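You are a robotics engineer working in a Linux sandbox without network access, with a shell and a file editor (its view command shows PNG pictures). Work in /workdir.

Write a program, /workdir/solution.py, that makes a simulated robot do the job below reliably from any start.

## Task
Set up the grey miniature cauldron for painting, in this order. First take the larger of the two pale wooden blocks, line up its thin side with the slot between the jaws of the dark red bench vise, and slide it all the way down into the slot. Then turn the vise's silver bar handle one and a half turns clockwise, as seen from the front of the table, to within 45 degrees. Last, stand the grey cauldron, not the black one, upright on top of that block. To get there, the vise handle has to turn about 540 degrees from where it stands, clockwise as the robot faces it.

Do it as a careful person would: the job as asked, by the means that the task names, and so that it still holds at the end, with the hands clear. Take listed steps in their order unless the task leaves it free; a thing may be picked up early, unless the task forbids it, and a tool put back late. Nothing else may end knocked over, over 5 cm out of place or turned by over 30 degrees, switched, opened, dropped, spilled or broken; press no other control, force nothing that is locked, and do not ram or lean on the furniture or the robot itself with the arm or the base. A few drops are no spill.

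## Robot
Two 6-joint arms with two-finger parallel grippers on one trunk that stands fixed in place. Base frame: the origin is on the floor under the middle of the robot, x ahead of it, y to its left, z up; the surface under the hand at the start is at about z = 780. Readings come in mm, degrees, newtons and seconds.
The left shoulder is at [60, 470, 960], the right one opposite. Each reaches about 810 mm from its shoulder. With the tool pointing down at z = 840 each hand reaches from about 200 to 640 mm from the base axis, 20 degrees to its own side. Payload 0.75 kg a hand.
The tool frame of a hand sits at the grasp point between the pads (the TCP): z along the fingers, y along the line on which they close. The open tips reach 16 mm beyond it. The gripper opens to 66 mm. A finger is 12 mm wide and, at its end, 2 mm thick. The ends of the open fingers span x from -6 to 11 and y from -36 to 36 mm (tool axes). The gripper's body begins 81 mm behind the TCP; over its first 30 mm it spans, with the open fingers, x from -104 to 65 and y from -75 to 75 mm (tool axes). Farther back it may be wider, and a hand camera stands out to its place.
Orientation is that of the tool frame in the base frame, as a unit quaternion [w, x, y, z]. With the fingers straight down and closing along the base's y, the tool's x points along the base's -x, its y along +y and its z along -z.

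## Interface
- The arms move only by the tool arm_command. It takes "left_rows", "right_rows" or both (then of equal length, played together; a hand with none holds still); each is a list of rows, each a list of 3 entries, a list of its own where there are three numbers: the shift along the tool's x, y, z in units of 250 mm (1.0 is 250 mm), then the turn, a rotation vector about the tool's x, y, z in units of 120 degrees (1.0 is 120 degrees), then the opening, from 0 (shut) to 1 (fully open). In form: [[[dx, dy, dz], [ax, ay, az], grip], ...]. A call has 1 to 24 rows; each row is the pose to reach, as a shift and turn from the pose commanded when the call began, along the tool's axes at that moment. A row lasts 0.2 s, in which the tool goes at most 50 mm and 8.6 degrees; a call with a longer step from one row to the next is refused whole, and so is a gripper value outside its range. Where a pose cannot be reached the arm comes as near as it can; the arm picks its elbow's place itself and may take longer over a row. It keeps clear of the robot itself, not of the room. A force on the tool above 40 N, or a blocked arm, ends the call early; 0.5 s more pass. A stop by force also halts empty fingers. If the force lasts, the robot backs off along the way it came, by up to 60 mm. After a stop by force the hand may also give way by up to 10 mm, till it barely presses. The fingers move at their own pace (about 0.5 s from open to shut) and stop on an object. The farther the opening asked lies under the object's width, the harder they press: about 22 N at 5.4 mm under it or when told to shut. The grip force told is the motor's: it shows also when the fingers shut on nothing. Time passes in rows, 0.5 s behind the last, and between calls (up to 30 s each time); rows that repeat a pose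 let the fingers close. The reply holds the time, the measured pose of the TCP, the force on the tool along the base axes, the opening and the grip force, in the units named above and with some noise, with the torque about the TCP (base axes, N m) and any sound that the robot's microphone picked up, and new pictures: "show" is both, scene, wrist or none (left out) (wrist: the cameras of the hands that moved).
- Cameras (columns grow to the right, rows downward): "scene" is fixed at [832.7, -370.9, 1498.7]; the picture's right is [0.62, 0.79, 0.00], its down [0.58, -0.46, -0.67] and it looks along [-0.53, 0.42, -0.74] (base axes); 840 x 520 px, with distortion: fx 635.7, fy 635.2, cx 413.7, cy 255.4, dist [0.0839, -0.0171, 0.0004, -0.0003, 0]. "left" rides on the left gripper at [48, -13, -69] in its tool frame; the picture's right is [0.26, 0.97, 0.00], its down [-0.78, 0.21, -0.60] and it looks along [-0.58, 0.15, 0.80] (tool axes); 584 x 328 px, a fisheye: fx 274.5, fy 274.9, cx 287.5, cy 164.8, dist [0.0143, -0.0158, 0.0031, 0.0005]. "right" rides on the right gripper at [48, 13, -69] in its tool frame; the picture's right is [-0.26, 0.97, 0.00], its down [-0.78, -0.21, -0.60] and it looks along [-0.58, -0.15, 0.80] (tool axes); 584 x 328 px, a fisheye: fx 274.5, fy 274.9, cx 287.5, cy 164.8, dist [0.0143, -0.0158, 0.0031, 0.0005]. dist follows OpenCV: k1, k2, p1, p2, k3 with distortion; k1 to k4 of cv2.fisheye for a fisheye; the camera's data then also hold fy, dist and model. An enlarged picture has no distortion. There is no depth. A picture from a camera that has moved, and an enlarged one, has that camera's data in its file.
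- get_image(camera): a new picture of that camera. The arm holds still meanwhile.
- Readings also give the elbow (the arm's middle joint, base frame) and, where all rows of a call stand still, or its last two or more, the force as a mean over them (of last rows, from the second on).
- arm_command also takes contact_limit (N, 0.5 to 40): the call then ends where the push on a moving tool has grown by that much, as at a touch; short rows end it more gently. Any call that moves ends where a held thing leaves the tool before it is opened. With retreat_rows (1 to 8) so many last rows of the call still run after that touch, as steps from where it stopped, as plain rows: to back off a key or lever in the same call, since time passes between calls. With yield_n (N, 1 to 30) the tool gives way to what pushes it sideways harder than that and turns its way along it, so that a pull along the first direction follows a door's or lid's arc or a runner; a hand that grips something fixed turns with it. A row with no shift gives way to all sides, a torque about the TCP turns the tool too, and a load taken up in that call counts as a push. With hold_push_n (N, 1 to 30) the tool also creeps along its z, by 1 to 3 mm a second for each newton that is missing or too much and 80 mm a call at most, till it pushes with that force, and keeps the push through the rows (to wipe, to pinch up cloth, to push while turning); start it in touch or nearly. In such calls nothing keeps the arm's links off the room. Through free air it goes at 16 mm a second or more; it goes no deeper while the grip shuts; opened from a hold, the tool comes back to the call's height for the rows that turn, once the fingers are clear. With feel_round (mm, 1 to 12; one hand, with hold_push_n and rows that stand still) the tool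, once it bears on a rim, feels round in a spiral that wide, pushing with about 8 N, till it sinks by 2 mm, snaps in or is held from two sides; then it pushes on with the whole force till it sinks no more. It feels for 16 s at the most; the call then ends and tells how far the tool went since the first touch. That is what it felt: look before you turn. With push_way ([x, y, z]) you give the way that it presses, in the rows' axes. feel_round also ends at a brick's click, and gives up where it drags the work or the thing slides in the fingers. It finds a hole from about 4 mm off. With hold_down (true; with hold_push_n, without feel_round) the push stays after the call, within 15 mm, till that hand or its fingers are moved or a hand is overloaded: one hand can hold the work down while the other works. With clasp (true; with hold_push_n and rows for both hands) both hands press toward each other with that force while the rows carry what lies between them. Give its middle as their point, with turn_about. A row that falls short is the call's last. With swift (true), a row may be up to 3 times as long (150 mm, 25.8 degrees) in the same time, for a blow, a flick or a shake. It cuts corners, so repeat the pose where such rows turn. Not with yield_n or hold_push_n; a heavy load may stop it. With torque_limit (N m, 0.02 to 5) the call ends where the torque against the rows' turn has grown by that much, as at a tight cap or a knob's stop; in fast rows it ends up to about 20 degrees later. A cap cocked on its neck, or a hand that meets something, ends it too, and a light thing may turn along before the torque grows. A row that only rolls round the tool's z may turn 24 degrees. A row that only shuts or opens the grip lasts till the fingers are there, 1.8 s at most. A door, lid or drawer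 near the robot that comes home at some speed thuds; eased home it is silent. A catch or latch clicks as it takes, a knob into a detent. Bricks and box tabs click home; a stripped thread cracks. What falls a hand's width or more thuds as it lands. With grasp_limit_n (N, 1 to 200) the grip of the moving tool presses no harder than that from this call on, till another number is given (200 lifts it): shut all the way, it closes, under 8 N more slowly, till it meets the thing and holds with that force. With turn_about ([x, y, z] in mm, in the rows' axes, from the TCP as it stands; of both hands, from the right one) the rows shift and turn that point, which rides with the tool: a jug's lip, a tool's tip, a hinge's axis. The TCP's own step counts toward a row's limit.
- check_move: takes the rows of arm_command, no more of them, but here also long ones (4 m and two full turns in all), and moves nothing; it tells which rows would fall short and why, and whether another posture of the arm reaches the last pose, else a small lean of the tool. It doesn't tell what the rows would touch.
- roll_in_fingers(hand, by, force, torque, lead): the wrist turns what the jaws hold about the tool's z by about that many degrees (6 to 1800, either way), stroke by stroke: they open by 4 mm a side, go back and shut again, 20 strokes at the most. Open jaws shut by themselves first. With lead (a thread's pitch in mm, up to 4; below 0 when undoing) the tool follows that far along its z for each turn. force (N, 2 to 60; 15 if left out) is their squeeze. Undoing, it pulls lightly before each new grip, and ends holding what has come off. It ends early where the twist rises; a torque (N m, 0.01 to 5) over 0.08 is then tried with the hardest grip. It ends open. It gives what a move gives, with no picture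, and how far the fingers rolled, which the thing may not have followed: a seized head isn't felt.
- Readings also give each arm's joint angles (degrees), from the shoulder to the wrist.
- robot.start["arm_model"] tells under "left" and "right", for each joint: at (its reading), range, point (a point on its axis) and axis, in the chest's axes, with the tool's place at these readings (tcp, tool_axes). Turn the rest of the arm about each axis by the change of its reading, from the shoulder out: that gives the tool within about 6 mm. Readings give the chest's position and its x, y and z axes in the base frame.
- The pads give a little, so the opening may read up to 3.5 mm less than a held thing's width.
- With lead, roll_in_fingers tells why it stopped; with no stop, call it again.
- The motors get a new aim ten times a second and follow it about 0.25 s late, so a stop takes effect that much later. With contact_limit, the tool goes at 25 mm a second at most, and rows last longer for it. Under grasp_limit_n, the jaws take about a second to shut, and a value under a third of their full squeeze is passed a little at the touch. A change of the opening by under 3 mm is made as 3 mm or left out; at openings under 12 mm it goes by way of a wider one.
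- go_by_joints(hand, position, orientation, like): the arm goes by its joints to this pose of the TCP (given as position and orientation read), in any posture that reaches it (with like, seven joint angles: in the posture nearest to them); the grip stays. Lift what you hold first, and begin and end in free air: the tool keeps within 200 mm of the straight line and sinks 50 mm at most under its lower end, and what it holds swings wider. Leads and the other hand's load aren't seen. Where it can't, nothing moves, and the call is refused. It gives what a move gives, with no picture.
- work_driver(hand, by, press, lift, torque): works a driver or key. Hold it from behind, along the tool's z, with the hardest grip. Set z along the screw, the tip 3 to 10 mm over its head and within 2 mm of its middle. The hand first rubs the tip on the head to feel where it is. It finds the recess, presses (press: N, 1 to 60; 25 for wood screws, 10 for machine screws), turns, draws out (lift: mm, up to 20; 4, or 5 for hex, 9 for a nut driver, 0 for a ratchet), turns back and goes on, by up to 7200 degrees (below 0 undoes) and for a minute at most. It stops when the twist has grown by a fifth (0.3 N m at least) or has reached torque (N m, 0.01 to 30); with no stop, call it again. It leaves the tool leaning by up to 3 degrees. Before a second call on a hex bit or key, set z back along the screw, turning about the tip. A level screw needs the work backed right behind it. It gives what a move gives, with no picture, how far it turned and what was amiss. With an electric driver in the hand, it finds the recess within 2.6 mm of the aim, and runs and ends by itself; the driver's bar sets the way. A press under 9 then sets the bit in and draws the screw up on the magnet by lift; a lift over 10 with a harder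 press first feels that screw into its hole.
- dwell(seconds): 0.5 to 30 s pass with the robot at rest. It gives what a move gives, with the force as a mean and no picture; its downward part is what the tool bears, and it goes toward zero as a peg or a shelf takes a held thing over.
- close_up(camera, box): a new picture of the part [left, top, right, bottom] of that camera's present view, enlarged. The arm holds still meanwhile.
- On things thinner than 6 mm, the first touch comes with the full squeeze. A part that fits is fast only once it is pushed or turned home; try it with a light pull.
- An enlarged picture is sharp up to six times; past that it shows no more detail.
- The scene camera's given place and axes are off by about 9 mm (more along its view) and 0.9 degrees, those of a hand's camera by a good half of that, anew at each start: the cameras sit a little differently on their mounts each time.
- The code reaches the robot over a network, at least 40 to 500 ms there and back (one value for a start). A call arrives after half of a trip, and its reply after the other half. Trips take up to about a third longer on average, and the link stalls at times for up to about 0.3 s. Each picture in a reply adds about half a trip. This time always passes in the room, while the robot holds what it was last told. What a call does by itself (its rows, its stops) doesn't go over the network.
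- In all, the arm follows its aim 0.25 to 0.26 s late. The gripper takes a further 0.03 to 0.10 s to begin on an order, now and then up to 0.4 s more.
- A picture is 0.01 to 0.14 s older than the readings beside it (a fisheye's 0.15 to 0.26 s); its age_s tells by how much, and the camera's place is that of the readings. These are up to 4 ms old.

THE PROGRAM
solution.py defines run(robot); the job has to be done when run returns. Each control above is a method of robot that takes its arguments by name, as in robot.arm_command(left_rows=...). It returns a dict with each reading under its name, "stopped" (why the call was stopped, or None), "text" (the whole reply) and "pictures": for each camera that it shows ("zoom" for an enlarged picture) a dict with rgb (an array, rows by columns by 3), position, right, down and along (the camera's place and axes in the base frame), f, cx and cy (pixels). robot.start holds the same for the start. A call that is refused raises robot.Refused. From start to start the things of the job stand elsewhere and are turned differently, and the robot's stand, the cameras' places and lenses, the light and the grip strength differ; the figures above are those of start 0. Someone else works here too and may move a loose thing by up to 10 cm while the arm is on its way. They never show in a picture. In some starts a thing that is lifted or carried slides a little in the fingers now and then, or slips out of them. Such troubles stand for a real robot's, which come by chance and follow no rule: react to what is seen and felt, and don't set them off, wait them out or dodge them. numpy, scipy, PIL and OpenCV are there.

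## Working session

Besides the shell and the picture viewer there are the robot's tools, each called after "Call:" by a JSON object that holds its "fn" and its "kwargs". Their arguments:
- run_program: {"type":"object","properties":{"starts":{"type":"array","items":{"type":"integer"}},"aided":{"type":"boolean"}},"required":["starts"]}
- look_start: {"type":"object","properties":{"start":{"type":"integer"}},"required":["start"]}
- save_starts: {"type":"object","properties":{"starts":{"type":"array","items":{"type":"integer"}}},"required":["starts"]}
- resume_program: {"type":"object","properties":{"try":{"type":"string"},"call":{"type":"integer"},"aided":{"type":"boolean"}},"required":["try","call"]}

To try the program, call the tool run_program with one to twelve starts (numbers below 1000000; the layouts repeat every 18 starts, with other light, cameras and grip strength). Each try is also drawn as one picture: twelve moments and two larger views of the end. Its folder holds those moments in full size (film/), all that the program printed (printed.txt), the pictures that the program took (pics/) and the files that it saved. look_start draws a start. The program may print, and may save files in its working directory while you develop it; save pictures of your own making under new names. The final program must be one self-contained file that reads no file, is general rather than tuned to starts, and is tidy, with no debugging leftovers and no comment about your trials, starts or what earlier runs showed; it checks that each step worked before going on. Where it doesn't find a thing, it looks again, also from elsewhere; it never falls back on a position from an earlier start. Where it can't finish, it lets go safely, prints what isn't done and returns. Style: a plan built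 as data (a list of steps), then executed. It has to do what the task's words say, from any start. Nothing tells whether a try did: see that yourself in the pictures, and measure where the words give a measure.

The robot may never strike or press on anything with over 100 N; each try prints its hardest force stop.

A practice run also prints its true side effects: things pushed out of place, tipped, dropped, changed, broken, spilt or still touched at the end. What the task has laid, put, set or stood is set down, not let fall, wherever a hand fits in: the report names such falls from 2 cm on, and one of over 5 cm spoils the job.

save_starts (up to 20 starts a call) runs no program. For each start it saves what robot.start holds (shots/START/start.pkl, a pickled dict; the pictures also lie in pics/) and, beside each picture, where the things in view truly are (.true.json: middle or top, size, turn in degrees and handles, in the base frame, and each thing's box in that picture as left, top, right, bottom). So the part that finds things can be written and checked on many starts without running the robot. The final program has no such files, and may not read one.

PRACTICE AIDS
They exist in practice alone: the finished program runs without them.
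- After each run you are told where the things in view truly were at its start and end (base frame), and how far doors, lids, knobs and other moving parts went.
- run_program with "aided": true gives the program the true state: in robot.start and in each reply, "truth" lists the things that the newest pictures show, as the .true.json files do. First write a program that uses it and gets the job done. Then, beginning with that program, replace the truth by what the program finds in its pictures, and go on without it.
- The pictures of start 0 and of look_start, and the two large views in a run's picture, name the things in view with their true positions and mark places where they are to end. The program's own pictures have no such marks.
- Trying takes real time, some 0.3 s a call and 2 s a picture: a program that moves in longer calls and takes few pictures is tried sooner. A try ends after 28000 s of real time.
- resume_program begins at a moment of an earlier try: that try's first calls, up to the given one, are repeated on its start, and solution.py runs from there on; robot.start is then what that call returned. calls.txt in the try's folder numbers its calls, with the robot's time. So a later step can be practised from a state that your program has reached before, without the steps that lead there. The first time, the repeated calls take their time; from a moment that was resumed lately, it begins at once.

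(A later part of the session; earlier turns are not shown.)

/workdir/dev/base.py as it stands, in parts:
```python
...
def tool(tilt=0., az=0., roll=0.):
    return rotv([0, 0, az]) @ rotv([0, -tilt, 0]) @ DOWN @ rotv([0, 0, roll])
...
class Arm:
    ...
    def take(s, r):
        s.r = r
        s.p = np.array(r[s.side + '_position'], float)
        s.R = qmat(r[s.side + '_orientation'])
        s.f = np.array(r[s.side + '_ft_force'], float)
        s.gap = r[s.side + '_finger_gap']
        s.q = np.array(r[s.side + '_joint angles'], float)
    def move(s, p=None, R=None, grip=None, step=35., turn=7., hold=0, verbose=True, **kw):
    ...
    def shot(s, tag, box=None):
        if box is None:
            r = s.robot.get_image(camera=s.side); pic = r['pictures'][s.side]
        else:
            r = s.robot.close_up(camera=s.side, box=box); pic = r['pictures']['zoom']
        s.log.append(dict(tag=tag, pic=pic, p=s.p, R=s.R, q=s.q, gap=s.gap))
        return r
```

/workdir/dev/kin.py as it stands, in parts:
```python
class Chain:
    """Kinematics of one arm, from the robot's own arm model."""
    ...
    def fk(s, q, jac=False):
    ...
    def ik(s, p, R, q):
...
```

Call:
{"fn": "run_program", "kwargs": {"starts": [0,3]}}

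```text
start 0: the program ran to its end; ended at 52 s after 57 calls; force stops 0; side effects: none; picture: runs/005_start0/film.png
truly, at the start (base frame, mm): wooden block middle [410.0, -50.0, 800.0], turned -90.0 degrees; vise jaws top [631.0, -80.0, 810.0], turned -90.0 degrees; vise handle middle [531.0, -80.0, 824.0], turned to 0.0 degrees (shut -1440.0, open 3720.0); miniature cauldron middle [410.0, -170.0, 804.0], turned -90.0 degrees; grey cauldron bail middle [428.0, -170.0, 813.0], turned to -115.0 degrees (shut -115.0, open 115.0); blank card tag middle [525.0, -265.0, 780.0], turned -87.0 degrees; rubber stamp middle [600.0, -250.0, 818.0], turned -85.0 degrees; craft stick middle [559.0, -198.0, 781.0], turned 2.0 degrees; craft stick middle [555.0, -182.0, 781.0], turned 1.0 degrees; craft stick middle [559.0, -166.0, 781.0], turned -1.0 degrees; craft stick middle [555.0, -150.0, 781.0], turned -2.0 degrees; ink pad middle [595.0, -410.0, 788.0], turned -90.0 degrees; vise jaw middle [605.0, -80.0, 824.0], slid to 0.0 (shut 31.0, open -12.0); wooden disc middle [538.0, 180.0, 785.0], turned -90.0 degrees; sanding disc middle [736.0, -280.0, 860.0], turned to 0.0 degrees (shut 0.0, open 360.0); short dowel middle [600.0, 112.0, 784.0], turned 2.0 degrees
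truly, at the end (base frame, mm): wooden block middle [410.0, -50.0, 800.0], turned -90.0 degrees; vise jaws top [631.0, -80.0, 810.0], turned -90.0 degrees; vise handle middle [531.0, -80.0, 824.0], turned to 0.0 degrees (shut -1440.0, open 3720.0); miniature cauldron middle [410.0, -170.0, 804.0], turned -90.0 degrees; vise jaw middle [605.0, -80.0, 824.0], slid to 0.0 (shut 31.0, open -12.0); craft stick middle [555.0, -150.0, 781.0], turned -2.0 degrees; craft stick middle [559.0, -166.0, 781.0], turned -1.0 degrees; craft stick middle [555.0, -182.0, 781.0], turned 1.0 degrees; craft stick middle [559.0, -198.0, 781.0], turned 2.0 degrees; short dowel middle [612.0, 72.0, 784.0], turned -4.0 degrees; rubber stamp middle [600.0, -250.0, 818.0], turned -85.0 degrees; grey cauldron bail middle [428.0, -170.0, 813.0], turned to -115.0 degrees (shut -115.0, open 115.0); short dowel middle [606.0, 92.0, 784.0], turned -1.0 degrees; short dowel middle [600.0, 112.0, 784.0], turned 2.0 degrees; blank card tag middle [525.0, -265.0, 780.0], turned -87.0 degrees; turntable plate middle [820.0, -80.0, 811.0], turned to -0.0 degrees (shut 0.0, open 360.0)
truly, parts that move: vise handle turns from -1440 (shut) to 3720 (open) degrees: 0 at the start, 0 to 0 on the way, 0 at the end; grey cauldron bail turns from -115 (shut) to 115 (open) degrees: -115 at the start, -115 to -115 on the way, -115 at the end; vise jaw slides from 31 (shut) to -12 (open) mm: 0 at the start, 0 to 0 on the way, 0 at the end; sanding disc turns from 0 (shut) to 360 (open) degrees: 0 at the start, 0 to 0 on the way, 0 at the end; turntable plate turns from 0 (shut) to 360 (open) degrees: -0 at the start, -0 to -0 on the way, -0 at the end
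.85 -1.96 -1.53] [ 0.8 -0.6  4.1]
[-0.75 -1.5  -1.   -1.5  -1.5  -1.5 ] [-0.87 -0.97 -0.6  -1.75 -1.58 -1.48] [-6.1 -7.9  1.9]
[-0.6 -1.2 -0.8 -1.2 -1.2 -1.2] [-0.79 -0.89 -0.47 -1.23 -1.56 -1.11] [3.5 2.5 4.6]
[-0.45 -0.9  -0.6  -0.9  -0.9  -0.9 ] [-0.63 -0.64 -0.14 -1.23 -1.38 -0.84] [2.5 1.3 4.5]
[-0.3 -0.6 -0.4 -0.6 -0.6 -0.6] [-0.45 -0.16 -0.09 -0.7  -0.87 -0.47] [-2.  -3.9  3.4]
[-0.15 -0.3  -0.2  -0.3  -0.3  -0.3 ] [-0.44  0.18  0.09  0.09 -0.61 -0.56] [-5.4 -6.   1.7]
[0. 0. 0. 0. 0. 0.] [-0.12  0.6   0.24 -0.09  0.11  0.13] [-7.7 -9.   2.1]
[0.15 0.3  0.2  0.3  0.3  0.3 ] [-0.13  0.65  0.32  0.48  0.16  0.22] [3.  2.2 3.9]
[0.3 0.6 0.4 0.6 0.6 0.6] [0.18 0.95 0.69 0.37 0.33 0.71] [2.5 0.3 3.5]
[0.45 0.9  0.6  0.9  0.9  0.9 ] [0.2  1.23 0.87 0.81 0.56 1.05] [2.2 0.4 4.4]
[0.6 1.2 0.8 1.2 1.2 1.2] [0.37 1.74 0.76 1.44 0.91 1.14] [ 0.3 -0.8  4.2]
[0.75 1.5  1.   1.5  1.5  1.5 ] [0.51 1.97 1.16 1.65 1.24 1.36] [-4.4 -6.   3.1]
[0.9 1.8 1.2 1.8 1.8 1.8] [0.83 2.45 1.23 1.71 1.97 1.79] [-7.  -7.5  1.6]
[0.75 1.5  1.   1.5  1.5  1.5 ] [0.83 2.54 1.15 1.64 1.57 1.6 ] [4.1 4.8 3.5]
[0.6 1.2 0.8 1.2 1.2 1.2] [0.83 2.5  1.26 1.33 1.35 1.36] [-0.3  0.5  1.7]
[0.45 0.9  0.6  0.9  0.9  0.9 ] [0.68 2.6  0.92 1.05 1.05 0.78] [-7.9 -7.1 -2.9]
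[0.3 0.6 0.4 0.6 0.6 0.6] [0.47 2.57 0.74 1.06 1.02 0.52] [-4.8 -3.3 -2.5]
[0.15 0.3  0.2  0.3  0.3  0.3 ] [0.33 2.57 0.72 0.72 0.75 0.15] [-3.9 -2.2 -4.1]
[0. 0. 0. 0. 0. 0.] [ 0.12  2.62  0.49  0.53  0.48 -0.29] [-2.4 -0.8 -5.7]
[-0.15 -0.3  -0.2  -0.3  -0.3  -0.3 ] [-0.09  2.5   0.44  0.27 -0.26 -0.4 ] [-0.6 -0.4 -5.5]
[-0.3 -0.6 -0.4 -0.6 -0.6 -0.6] [-0.11  2.26  0.   -0.6  -0.61 -0.41] [17.5 19.2 -3.3]
[-2.25 -4.5  -3.   -4.5  -4.5  -4.5 ] [-1.98 -1.66 -1.89 -4.42 -4.1  -3.89] [ 0.1  1.4 -7. ]
[-2.25 -4.5  -3.   -4.5  -4.5  -4.5 ] [-2.01 -1.64 -2.23 -4.28 -3.99 -4.26] [ 2.   1.7 -6. ]
[-2.25 -4.5  -3.   -4.5  -4.5  -4.5 ] [-2.   -1.74 -2.19 -4.17 -4.03 -4.32] [ 2.5  2.8 -5.6]
[0. 0. 0. 0. 0. 0.] [-0.06  0.51  0.1  -0.24 -0.1   0.03] [-2.4 -3.2  2.2]
[0. 0. 0. 0. 0. 0.] [-0.01  0.63  0.04  0.02  0.22  0.09] [-5.6 -6.8  2.9]
[0. 0. 0. 0. 0. 0.] [-0.01  0.63  0.09 -0.01  0.18  0.14] [-5.  -5.3  3. ]
[-1.5 -3.  -2.  -3.  -3.  -3. ] [-1.29 -0.24 -0.91 -2.52 -2.76 -3.06] [-0.2  1.1 -6.8]
[-1.5 -3.  -2.  -3.  -3.  -3. ] [-1.3  -0.25 -1.08 -2.96 -2.85 -2.86] [-0.2  0.7 -5.4]
[0.75 1.5  1.   1.5  1.5  1.5 ] [0.59 1.8  0.98 1.57 1.36 1.33] [1.6 1.6 3.4]
[0.75 1.5  1.   1.5  1.5  1.5 ] [0.64 1.85 1.14 1.43 1.33 1.53] [2.8 1.  3.8]

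start 3: the program ran to its end; ended at 68 s after 57 calls; force stops 0; side effects: none; picture: runs/005_start3/film.png
truly, at the start (base frame, mm): wooden block middle [410.0, -50.0, 800.0], turned -90.0 degrees; vise jaws top [631.0, -80.0, 810.0], turned -90.0 degrees; vise handle middle [531.0, -80.0, 824.0], turned to 0.0 degrees (shut -1440.0, open 3720.0); miniature cauldron middle [410.0, -170.0, 804.0], turned -90.0 degrees; grey cauldron bail middle [428.0, -170.0, 813.0], turned to -115.0 degrees (shut -115.0, open 115.0); wooden disc middle [538.0, 180.0, 785.0], turned -90.0 degrees; blank card tag middle [525.0, -265.0, 780.0], turned -87.0 degrees; craft stick middle [555.0, -182.0, 781.0], turned 1.0 degrees; craft stick middle [559.0, -198.0, 781.0], turned 2.0 degrees; craft stick middle [555.0, -150.0, 781.0], turned -2.0 degrees; craft stick middle [559.0, -166.0, 781.0], turned -1.0 degrees; rubber stamp middle [600.0, -250.0, 818.0], turned -85.0 degrees; short dowel middle [600.0, 112.0, 784.0], turned 2.0 degrees; short dowel middle [606.0, 92.0, 784.0], turned -1.0 degrees; short dowel middle [612.0, 72.0, 784.0], turned -4.0 degrees; vise jaw middle [605.0, -80.0, 824.0], slid to 0.0 (shut 31.0, open -12.0)
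truly, at the end (base frame, mm): wooden block middle [410.0, -50.0, 800.0], turned -90.0 degrees; vise jaws top [631.0, -80.0, 810.0], turned -90.0 degrees; vise handle middle [531.0, -80.0, 824.0], turned to 0.0 degrees (shut -1440.0, open 3720.0); miniature cauldron middle [410.0, -170.0, 804.0], turned -90.0 degrees; vise jaw middle [605.0, -80.0, 824.0], slid to 0.0 (shut 31.0, open -12.0); craft stick middle [555.0, -150.0, 781.0], turned -2.0 degrees; craft stick middle [559.0, -166.0, 781.0], turned -1.0 degrees; craft stick middle [555.0, -182.0, 781.0], turned 1.0 degrees; craft stick middle [559.0, -198.0, 781.0], turned 2.0 degrees; short dowel middle [612.0, 72.0, 784.0], turned -4.0 degrees; grey cauldron bail middle [428.0, -170.0, 813.0], turned to -115.0 degrees (shut -115.0, open 115.0); short dowel middle [606.0, 92.0, 784.0], turned -1.0 degrees; rubber stamp middle [600.0, -250.0, 818.0], turned -85.0 degrees; short dowel middle [600.0, 112.0, 784.0], turned 2.0 degrees; blank card tag middle [525.0, -265.0, 780.0], turned -87.0 degrees; turntable plate middle [820.0, -80.0, 811.0], turned to -0.0 degrees (shut 0.0, open 360.0)
truly, parts that move: vise handle turns from -1440 (shut) to 3720 (open) degrees: 0 at the start, 0 to 0 on the way, 0 at the end; grey cauldron bail turns from -115 (shut) to 115 (open) degrees: -115 at the start, -115 to -115 on the way, -115 at the end; vise jaw slides from 31 (shut) to -12 (open) mm: 0 at the start, 0 to 0 on the way, 0 at the end; turntable plate turns from 0 (shut) to 360 (open) degrees: -0 at the start, -0 to -0 on the way, -0 at the end; sanding disc turns from 0 (shut) to 360 (open) degrees: 0 at the start, 0 to 0 on the way, 0 at the end
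.01 -1.78 -2.07 -1.76] [-7.  -7.9  1.6]
[-0.75 -1.5  -1.   -1.5  -1.5  -1.5 ] [-1.   -1.32 -0.64 -1.63 -1.7  -1.24] [2.2 2.7 5.6]
[-0.6 -1.2 -0.8 -1.2 -1.2 -1.2] [-0.83 -0.82 -0.52 -1.11 -1.43 -1.25] [-4.7 -6.4  3. ]
[-0.45 -0.9  -0.6  -0.9  -0.9  -0.9 ] [-0.72 -0.48 -0.4  -0.7  -1.2  -1.04] [-6.6 -6.7  3.1]
[-0.3 -0.6 -0.4 -0.6 -0.6 -0.6] [-0.58 -0.31 -0.2  -0.51 -0.97 -0.98] [2.5 0.8 4.8]
[-0.15 -0.3  -0.2  -0.3  -0.3  -0.3 ] [-0.38  0.04 -0.09 -0.45 -0.67 -0.18] [1.5 1.4 4.6]
[0. 0. 0. 0. 0. 0.] [-0.22  0.34  0.23  0.36 -0.16 -0.29] [-5.3 -7.   2.6]
[0.15 0.3  0.2  0.3  0.3  0.3 ] [0.05 0.67 0.54 0.18 0.24 0.47] [-3.1 -5.2  4.2]
[0.3 0.6 0.4 0.6 0.6 0.6] [0.08 0.71 0.86 0.65 0.27 0.72] [1.5 1.1 4.7]
[0.45 0.9  0.6  0.9  0.9  0.9 ] [0.29 1.22 1.01 0.67 0.58 1.12] [-4.  -5.9  2.7]
[0.6 1.2 0.8 1.2 1.2 1.2] [0.43 1.6  0.89 1.24 1.24 1.18] [-3.2 -4.6  2.4]
[0.75 1.5  1.   1.5  1.5  1.5 ] [0.46 1.57 1.47 1.65 1.14 1.31] [3.3 2.5 5. ]
[0.9 1.8 1.2 1.8 1.8 1.8] [0.75 2.09 1.65 1.68 1.43 2.05] [-4.3 -7.1  3.6]
[0.75 1.5  1.   1.5  1.5  1.5 ] [0.77 2.23 1.6  1.94 1.67 1.38] [-9.4 -9.9  0.7]
[0.6 1.2 0.8 1.2 1.2 1.2] [0.78 2.28 1.52 1.49 1.59 1.16] [-8.3 -6.3 -1.2]
[0.45 0.9  0.6  0.9  0.9  0.9 ] [0.65 2.35 1.09 1.27 1.32 0.64] [-7.8 -6.6 -0.7]
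[0.3 0.6 0.4 0.6 0.6 0.6] [0.34 2.34 1.01 0.96 0.87 0.5 ] [-3.2 -3.3 -2.1]
[0.15 0.3  0.2  0.3  0.3  0.3 ] [0.26 2.32 0.88 0.64 0.45 0.45] [-4.4 -2.7 -3.4]
[0. 0. 0. 0. 0. 0.] [0.23 2.39 0.68 0.13 0.29 0.32] [ 3.3  4.9 -3.7]
[-0.15 -0.3  -0.2  -0.3  -0.3  -0.3 ] [-0.17  2.29  0.73  0.28 -0.16 -0.62] [ 0.4  0.7 -5.7]
[-0.3 -0.6 -0.4 -0.6 -0.6 -0.6] [-0.13  2.3   0.66 -0.34 -0.5  -0.28] [ 2.1  3.3 -6.9]
[-2.25 -4.5  -3.   -4.5  -4.5  -4.5 ] [-2.13 -1.09 -2.97 -3.92 -3.93 -4.78] [ 8.8  9.9 -5.2]
[-2.25 -4.5  -3.   -4.5  -4.5  -4.5 ] [-2.17 -1.31 -2.73 -4.05 -4.33 -4.72] [11.3 11.1 -4.6]
[-2.25 -4.5  -3.   -4.5  -4.5  -4.5 ] [-2.17 -1.3  -2.85 -4.01 -4.21 -4.69] [12.1 12.5 -4. ]
[0. 0. 0. 0. 0. 0.] [-0.3   0.28  0.11  0.02 -0.48 -0.4 ] [2.5 0.4 3.4]
[0. 0. 0. 0. 0. 0.] [-0.32  0.31  0.21  0.28 -0.51 -0.62] [-0.8 -2.2  3.4]
[0. 0. 0. 0. 0. 0.] [-0.29  0.38  0.14  0.3  -0.31 -0.55] [-1.6 -3.7  3.1]
[-1.5 -3.  -2.  -3.  -3.  -3. ] [-1.36  0.01 -0.86 -2.59 -2.83 -2.85] [ 1.4  2.8 -6.2]
[-1.5 -3.  -2.  -3.  -3.  -3. ] [-1.36  0.04 -1.15 -2.74 -2.75 -2.88] [ 2.   3.1 -6.7]
[0.75 1.5  1.   1.5  1.5  1.5 ] [0.56 2.23 0.55 1.87 1.76 0.89] [-6.8 -8.6  2.9]
[0.75 1.5  1.   1.5  1.5  1.5 ] [0.61 2.32 0.46 1.78 1.92 1.05] [-1.7 -2.   3.6]
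```

```bash
cd /workdir; python3 -c "import matplotlib; print(matplotlib.__version__)"; cat > dev/t2.py <<'EOF'
import pickle, numpy as np
np.set_printoptions(linewidth=200, suppress=True)
for s in [0,3]:
    D=pickle.load(open(f'runs/005_start{s}/fr.pkl','rb'))
    q0=D[0][0]
    for d in D[::2]:
        print(np.round((d[0]-q0)[1],1), np.round(d[2]-d[0],1), np.round(d[1]-d[0],2), d[3], d[4])
    print()
EOF
python3 dev/t2.py
```

```text
0.0 [ 0.1  0.5  0.2  0.4  0.2 -0.2] [ 0.1   0.42  0.27  0.44  0.12 -0.22] [-0.5  1.6  5.6] [-0.15, 0.21, -0.25]
-0.6 [ 0.1  1.1  0.6  0.4  0.1 -0.1] [ 0.09  1.06  0.67  0.53 -0.04 -0.13] [-14.2 -14.1  -1.6] [0.1, -0.16, 0.1]
-1.2 [ 0.1  1.7  0.5  0.6  0.3 -0.2] [ 0.09  1.74  0.58  0.61  0.17 -0.28] [-9.1 -7.2 -3.5] [-0.08, 0.0, -0.07]
-1.8 [ 0.2  2.3  0.4  0.5  0.5 -0. ] [0.2  2.31 0.54 0.32 0.37 0.23] [-3.9 -3.8 -4.7] [0.29, -0.01, 0.13]
-2.4 [ 0.1  2.9  0.6  0.5  0.4 -0.2] [ 0.21  3.01  0.43  0.48  0.58 -0.22] [-0.3  0.6 -7.1] [-0.05, 0.24, -0.26]
-3.0 [ 0.1  3.   0.7  0.5  0.3 -0. ] [ 0.15  2.98  0.61  0.58  0.29 -0.14] [ 1.4  1.2 -7.6] [0.05, 0.04, -0.03]
-3.6 [ 0.1  2.7  0.9  0.4 -0.1  0.1] [ 0.09  2.71  0.72  0.48 -0.08 -0.03] [12.4 12.1 -3.7] [-0.12, 0.31, -0.27]
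-4.2 [ 0.1  2.8  0.6  0.2 -0.1  0.1] [0.14 2.82 0.46 0.22 0.   0.09] [19.5 19.5 -2.1] [-0.15, 0.25, -0.24]
-3.6 [-0.2  2.1  0.2  0.1 -0.  -0.1] [-0.15  2.15  0.12 -0.    0.03  0.07] [15.7 14.1  0.7] [0.01, 0.17, -0.11]
-3.0 [-0.3  1.5  0.5  0.1 -0.  -0.2] [-0.21  1.49  0.46 -0.01 -0.08 -0.07] [-5.6 -5.5 -1.9] [0.05, -0.27, 0.24]
-2.4 [-0.3  0.9  0.4  0.1 -0.4 -0.1] [-0.25  0.84  0.4   0.02 -0.41 -0.11] [3.2 1.5 2.4] [0.17, -0.18, 0.23]
-1.8 [-0.2  0.4  0.6 -0.1 -0.3  0.4] [-0.18  0.5   0.42 -0.05 -0.16  0.27] [ 0.8 -0.6  4.1] [-0.06, 0.19, -0.15]
-1.2 [-0.2  0.3  0.3 -0.  -0.3  0.1] [-0.19  0.31  0.33 -0.03 -0.36  0.09] [3.5 2.5 4.6] [-0.12, -0.1, 0.0]
-0.6 [-0.2  0.5  0.2 -0.1 -0.1  0.1] [-0.15  0.44  0.31 -0.1  -0.27  0.13] [-2.  -3.9  3.4] [0.17, -0.15, 0.24]
0.0 [-0.2  0.6  0.2 -0.   0.1 -0. ] [-0.12  0.6   0.24 -0.09  0.11  0.13] [-7.7 -9.   2.1] [0.19, -0.14, 0.26]
0.6 [-0.2  0.4  0.3 -0.1 -0.3 -0. ] [-0.12  0.35  0.29 -0.23 -0.27  0.11] [2.5 0.3 3.5] [0.18, -0.19, 0.27]
1.2 [-0.3  0.5 -0.   0.3 -0.3 -0.1] [-0.23  0.54 -0.04  0.24 -0.29 -0.06] [ 0.3 -0.8  4.2] [0.15, -0.24, 0.22]
1.8 [-0.1  0.6 -0.  -0.1  0.2 -0. ] [-0.07  0.65  0.03 -0.09  0.17 -0.01] [-7.  -7.5  1.6] [0.17, -0.19, 0.23]
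1.2 [0.2 1.3 0.4 0.2 0.3 0.1] [0.23 1.3  0.46 0.13 0.15 0.16] [-0.3  0.5  1.7] [-0.18, 0.28, -0.29]
0.6 [ 0.1  1.9  0.5  0.3  0.3 -0. ] [ 0.17  1.97  0.34  0.46  0.42 -0.08] [-4.8 -3.3 -2.5] [0.12, 0.08, 0.02]
0.0 [ 0.1  2.5  0.7  0.5  0.3 -0.2] [ 0.12  2.62  0.49  0.53  0.48 -0.29] [-2.4 -0.8 -5.7] [-0.2, 0.11, -0.2]
-0.6 [ 0.1  2.8  0.5  0.1 -0.1  0.1] [ 0.19  2.86  0.4   0.   -0.01  0.19] [17.5 19.2 -3.3] [-0.15, 0.23, -0.21]
-4.5 [0.2 2.8 1.  0.2 0.4 0.4] [0.24 2.86 0.77 0.22 0.51 0.24] [ 2.   1.7 -6. ] [-0.04, 0.21, -0.21]
0.0 [-0.1  0.5  0.2 -0.3 -0.1  0.1] [-0.06  0.51  0.1  -0.24 -0.1   0.03] [-2.4 -3.2  2.2] [0.11, -0.23, 0.27]
0.0 [-0.1  0.6  0.2 -0.   0.1  0.1] [-0.01  0.63  0.09 -0.01  0.18  0.14] [-5.  -5.3  3. ] [0.09, -0.22, 0.26]
-3.0 [ 0.2  2.8  0.9  0.1  0.2 -0. ] [0.2  2.75 0.92 0.04 0.15 0.14] [-0.2  0.7 -5.4] [-0.03, 0.17, -0.17]
1.5 [-0.1  0.3  0.2 -0.  -0.2 -0. ] [-0.11  0.35  0.14 -0.07 -0.17  0.03] [2.8 1.  3.8] [0.05, -0.15, 0.19]

0.0 [ 0.1  0.2  0.5  0.3 -0.2  0.1] [ 0.11  0.2   0.53  0.27 -0.27  0.15] [1.4 2.6 5.6] [-0.14, 0.25, -0.25]
-0.6 [ 0.   1.   0.4  0.6  0.4 -0.4] [ 0.07  1.    0.3   0.69  0.49 -0.54] [-6.5 -4.3  1.1] [-0.26, 0.21, -0.23]
-1.2 [ 0.2  1.6  0.2  0.5  0.5 -0. ] [0.23 1.64 0.14 0.36 0.5  0.08] [1.5 2.9 0.1] [-0.11, 0.24, -0.21]
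-1.8 [ 0.1  2.2  0.6  0.3  0.2 -0. ] [ 0.16  2.18  0.67  0.3   0.05 -0.06] [ 2.4  2.5 -3.7] [-0.07, 0.09, -0.16]
-2.4 [ 0.1  2.8  0.5  0.4  0.3 -0.2] [ 0.12  2.86  0.52  0.38  0.26 -0.15] [-3.4 -1.9 -6.2] [0.03, -0.08, 0.05]
-3.0 [0.2 3.1 0.8 0.4 0.3 0.1] [0.24 3.01 0.84 0.43 0.29 0.1 ] [ 1.5  3.6 -8. ] [0.04, -0.06, 0.09]
-3.6 [ 0.2  3.1  0.7  0.3  0.2 -0.2] [ 0.19  3.11  0.59  0.33  0.25 -0.28] [ 9.9 11.8 -4. ] [-0.16, 0.29, -0.29]
-4.2 [ 0.   3.1  0.6  0.6  0.3 -0.4] [ 0.1   3.03  0.8   0.4   0.27 -0.23] [ 7.5  8.2 -5.2] [-0.13, 0.28, -0.26]
-3.6 [-0.2  2.3  0.3  0.2 -0.1 -0.2] [-0.16  2.32  0.18  0.17 -0.   -0.2 ] [ 6.7  5.  -3.4] [0.21, -0.21, 0.26]
-3.0 [-0.2  1.6  0.3  0.2  0.1 -0.1] [-0.18  1.61  0.24  0.28 -0.01 -0.23] [ 3.8  2.1 -2.4] [0.11, -0.21, 0.26]
-2.4 [-0.3  0.9  0.3  0.1 -0.4 -0.2] [-0.22  0.93  0.36 -0.03 -0.43 -0.03] [8.  5.6 4.1] [0.01, -0.04, 0.1]
-1.8 [-0.2  0.4  0.2  0.1 -0.2 -0. ] [-0.2   0.4   0.19  0.02 -0.27  0.04] [-7.  -7.9  1.6] [0.12, -0.22, 0.21]
-1.2 [-0.2  0.4  0.3  0.1 -0.2 -0. ] [-0.23  0.38  0.28  0.09 -0.23 -0.05] [-4.7 -6.4  3. ] [0.16, -0.14, 0.22]
-0.6 [-0.3  0.3  0.2  0.1 -0.3 -0.3] [-0.28  0.29  0.2   0.09 -0.37 -0.38] [2.5 0.8 4.8] [0.09, -0.07, 0.1]
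0.0 [-0.3  0.3  0.4  0.3 -0.3 -0.2] [-0.22  0.34  0.23  0.36 -0.16 -0.29] [-5.3 -7.   2.6] [0.29, -0.15, 0.2]
0.6 [-0.3  0.2  0.3  0.1 -0.2 -0. ] [-0.22  0.11  0.46  0.05 -0.33  0.12] [1.5 1.1 4.7] [0.05, -0.14, 0.14]
1.2 [-0.2  0.3  0.3 -0.  -0.1  0.1] [-0.17  0.4   0.09  0.04  0.04 -0.02] [-3.2 -4.6  2.4] [0.14, -0.2, 0.24]
1.8 [-0.2  0.3  0.4 -0.1 -0.3  0.2] [-0.15  0.29  0.45 -0.12 -0.37  0.25] [-4.3 -7.1  3.6] [0.26, -0.13, 0.23]
1.2 [ 0.1  1.1  0.7  0.4  0.4 -0.1] [ 0.18  1.08  0.72  0.29  0.39 -0.04] [-8.3 -6.3 -1.2] [-0.2, 0.17, -0.22]
0.6 [ 0.   1.7  0.7  0.4  0.2 -0. ] [ 0.04  1.74  0.61  0.36  0.27 -0.1 ] [-3.2 -3.3 -2.1] [-0.23, 0.28, -0.25]
0.0 [0.1 2.3 0.8 0.2 0.1 0.2] [0.23 2.39 0.68 0.13 0.29 0.32] [ 3.3  4.9 -3.7] [-0.13, 0.25, -0.27]
-0.6 [0.1 2.9 1.  0.5 0.1 0.2] [0.17 2.9  1.06 0.26 0.1  0.32] [ 2.1  3.3 -6.9] [-0.16, 0.19, -0.25]
-4.5 [ 0.1  3.2  0.2  0.5  0.3 -0.2] [ 0.08  3.19  0.27  0.45  0.17 -0.22] [11.3 11.1 -4.6] [-0.12, 0.28, -0.29]
0.0 [-0.3  0.3  0.1  0.1 -0.4 -0.5] [-0.3   0.28  0.11  0.02 -0.48 -0.4 ] [2.5 0.4 3.4] [0.13, -0.24, 0.24]
0.0 [-0.3  0.4  0.2  0.2 -0.4 -0.5] [-0.29  0.38  0.14  0.3  -0.31 -0.55] [-1.6 -3.7  3.1] [0.12, -0.22, 0.28]
-3.0 [0.1 3.  0.9 0.4 0.2 0.1] [0.14 3.04 0.85 0.26 0.25 0.12] [ 2.   3.1 -6.7] [-0.1, 0.24, -0.28]
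1.5 [-0.2  0.8 -0.4  0.3  0.3 -0.4] [-0.14  0.82 -0.54  0.28  0.42 -0.45] [-1.7 -2.   3.6] [0.06, -0.15, 0.14]
Traceback (most recent call last):
  File "<string>", line 1, in <module>
    import matplotlib; print(matplotlib.__version__)
    ^^^^^^^^^^^^^^^^^
ModuleNotFoundError: No module named 'matplotlib'
```

```bash
cd /workdir && cat > dev/e4.py <<'EOF'
def run(robot):
    T = {t['name']: t for t in robot.start['truth']}
    vy = T['vise handle']['pivot'][1]
    side = 'right' if vy < 0 else 'left'
    sg = 1 if side == 'right' else -1
    other = 'left' if side == 'right' else 'right'
    A = Arm(robot, side); B = Arm(robot, other)
    C = Chain(robot.start, side); CB = Chain(robot.start, other)
    def goto(A, C, p, R):
        q = C.ik(np.array(p, float), R, [45, 40, 70, -30, 50, 60])
        r = robot.go_by_joints(hand=A.side, position=list(p), orientation=list(np.roll(Rot.from_matrix(R).as_quat(), 1)), like=list(np.insert(q, 2, 0)))
        A.take(r); A.cp, A.cR = np.array(p, float), R
        print('goto', p, r['clock'], np.round(q, 1), np.round(A.q[C.use] - q, 1))
        return q
    goto(B, CB, [330, sg * 330, 1020], tool(10, -sg * 20))
    data = []
    for k, (p, R) in enumerate([([400, vy, 980], tool(0)), ([470, vy, 930], tool(10)), ([330, vy + 30, 880], tool(30)), ([370, vy + 30, 860], tool(45)), ([480, vy, 880], tool(38)),
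                 ([560, vy, 920], tool(30)), ([590, vy, 900], tool(45)), ([631, vy, 895], tool(45)), ([590, vy - sg * 30, 910], tool(40, sg * 35)), ([540, vy - sg * 70, 920], tool(35, sg * 50))]):
        q0 = goto(A, C, p, R)
        for d, dq in enumerate([np.array([-1, -5, -2, -2, -2, -2.]), np.zeros(6)]):
            a, Rr = C.fk(q0 + dq)
            A.move(a, Rr, step=10, hold=1, verbose=False)
            qa = C.ik(A.p, A.R, A.q[C.use])
            data.append((k, d, q0 + dq, qa))
            print('  ', k, d, np.round(qa - q0 - dq, 2), A.f)
            A.shot(f'{k}_{d}')
    A.move(A.cp + [-50, 0, 50])
    q0 = goto(A, C, [400, vy, 950], tool(10))
    for g in [1, .6, .3, 0]:
        A.move(grip=g, hold=5); A.shot(f'grip{g}'); A.shot(f'gripz{g}', [130, 0, 450, 320])
    goto(A, C, [330, -sg * 330, 1020], tool(10, sg * 20))
    goto(B, CB, [560, vy + sg * 150, 900], tool(40, -sg * 65))
    B.shot('obs'); B.shot('obsz', [200, 40, 400, 240])
    pickle.dump(A.log + B.log, open('log.pkl', 'wb'))
    pickle.dump(data, open('fr.pkl', 'wb'))
EOF
cat dev/base.py dev/kin.py dev/e4.py > solution.py
```

```text
(no output)
```

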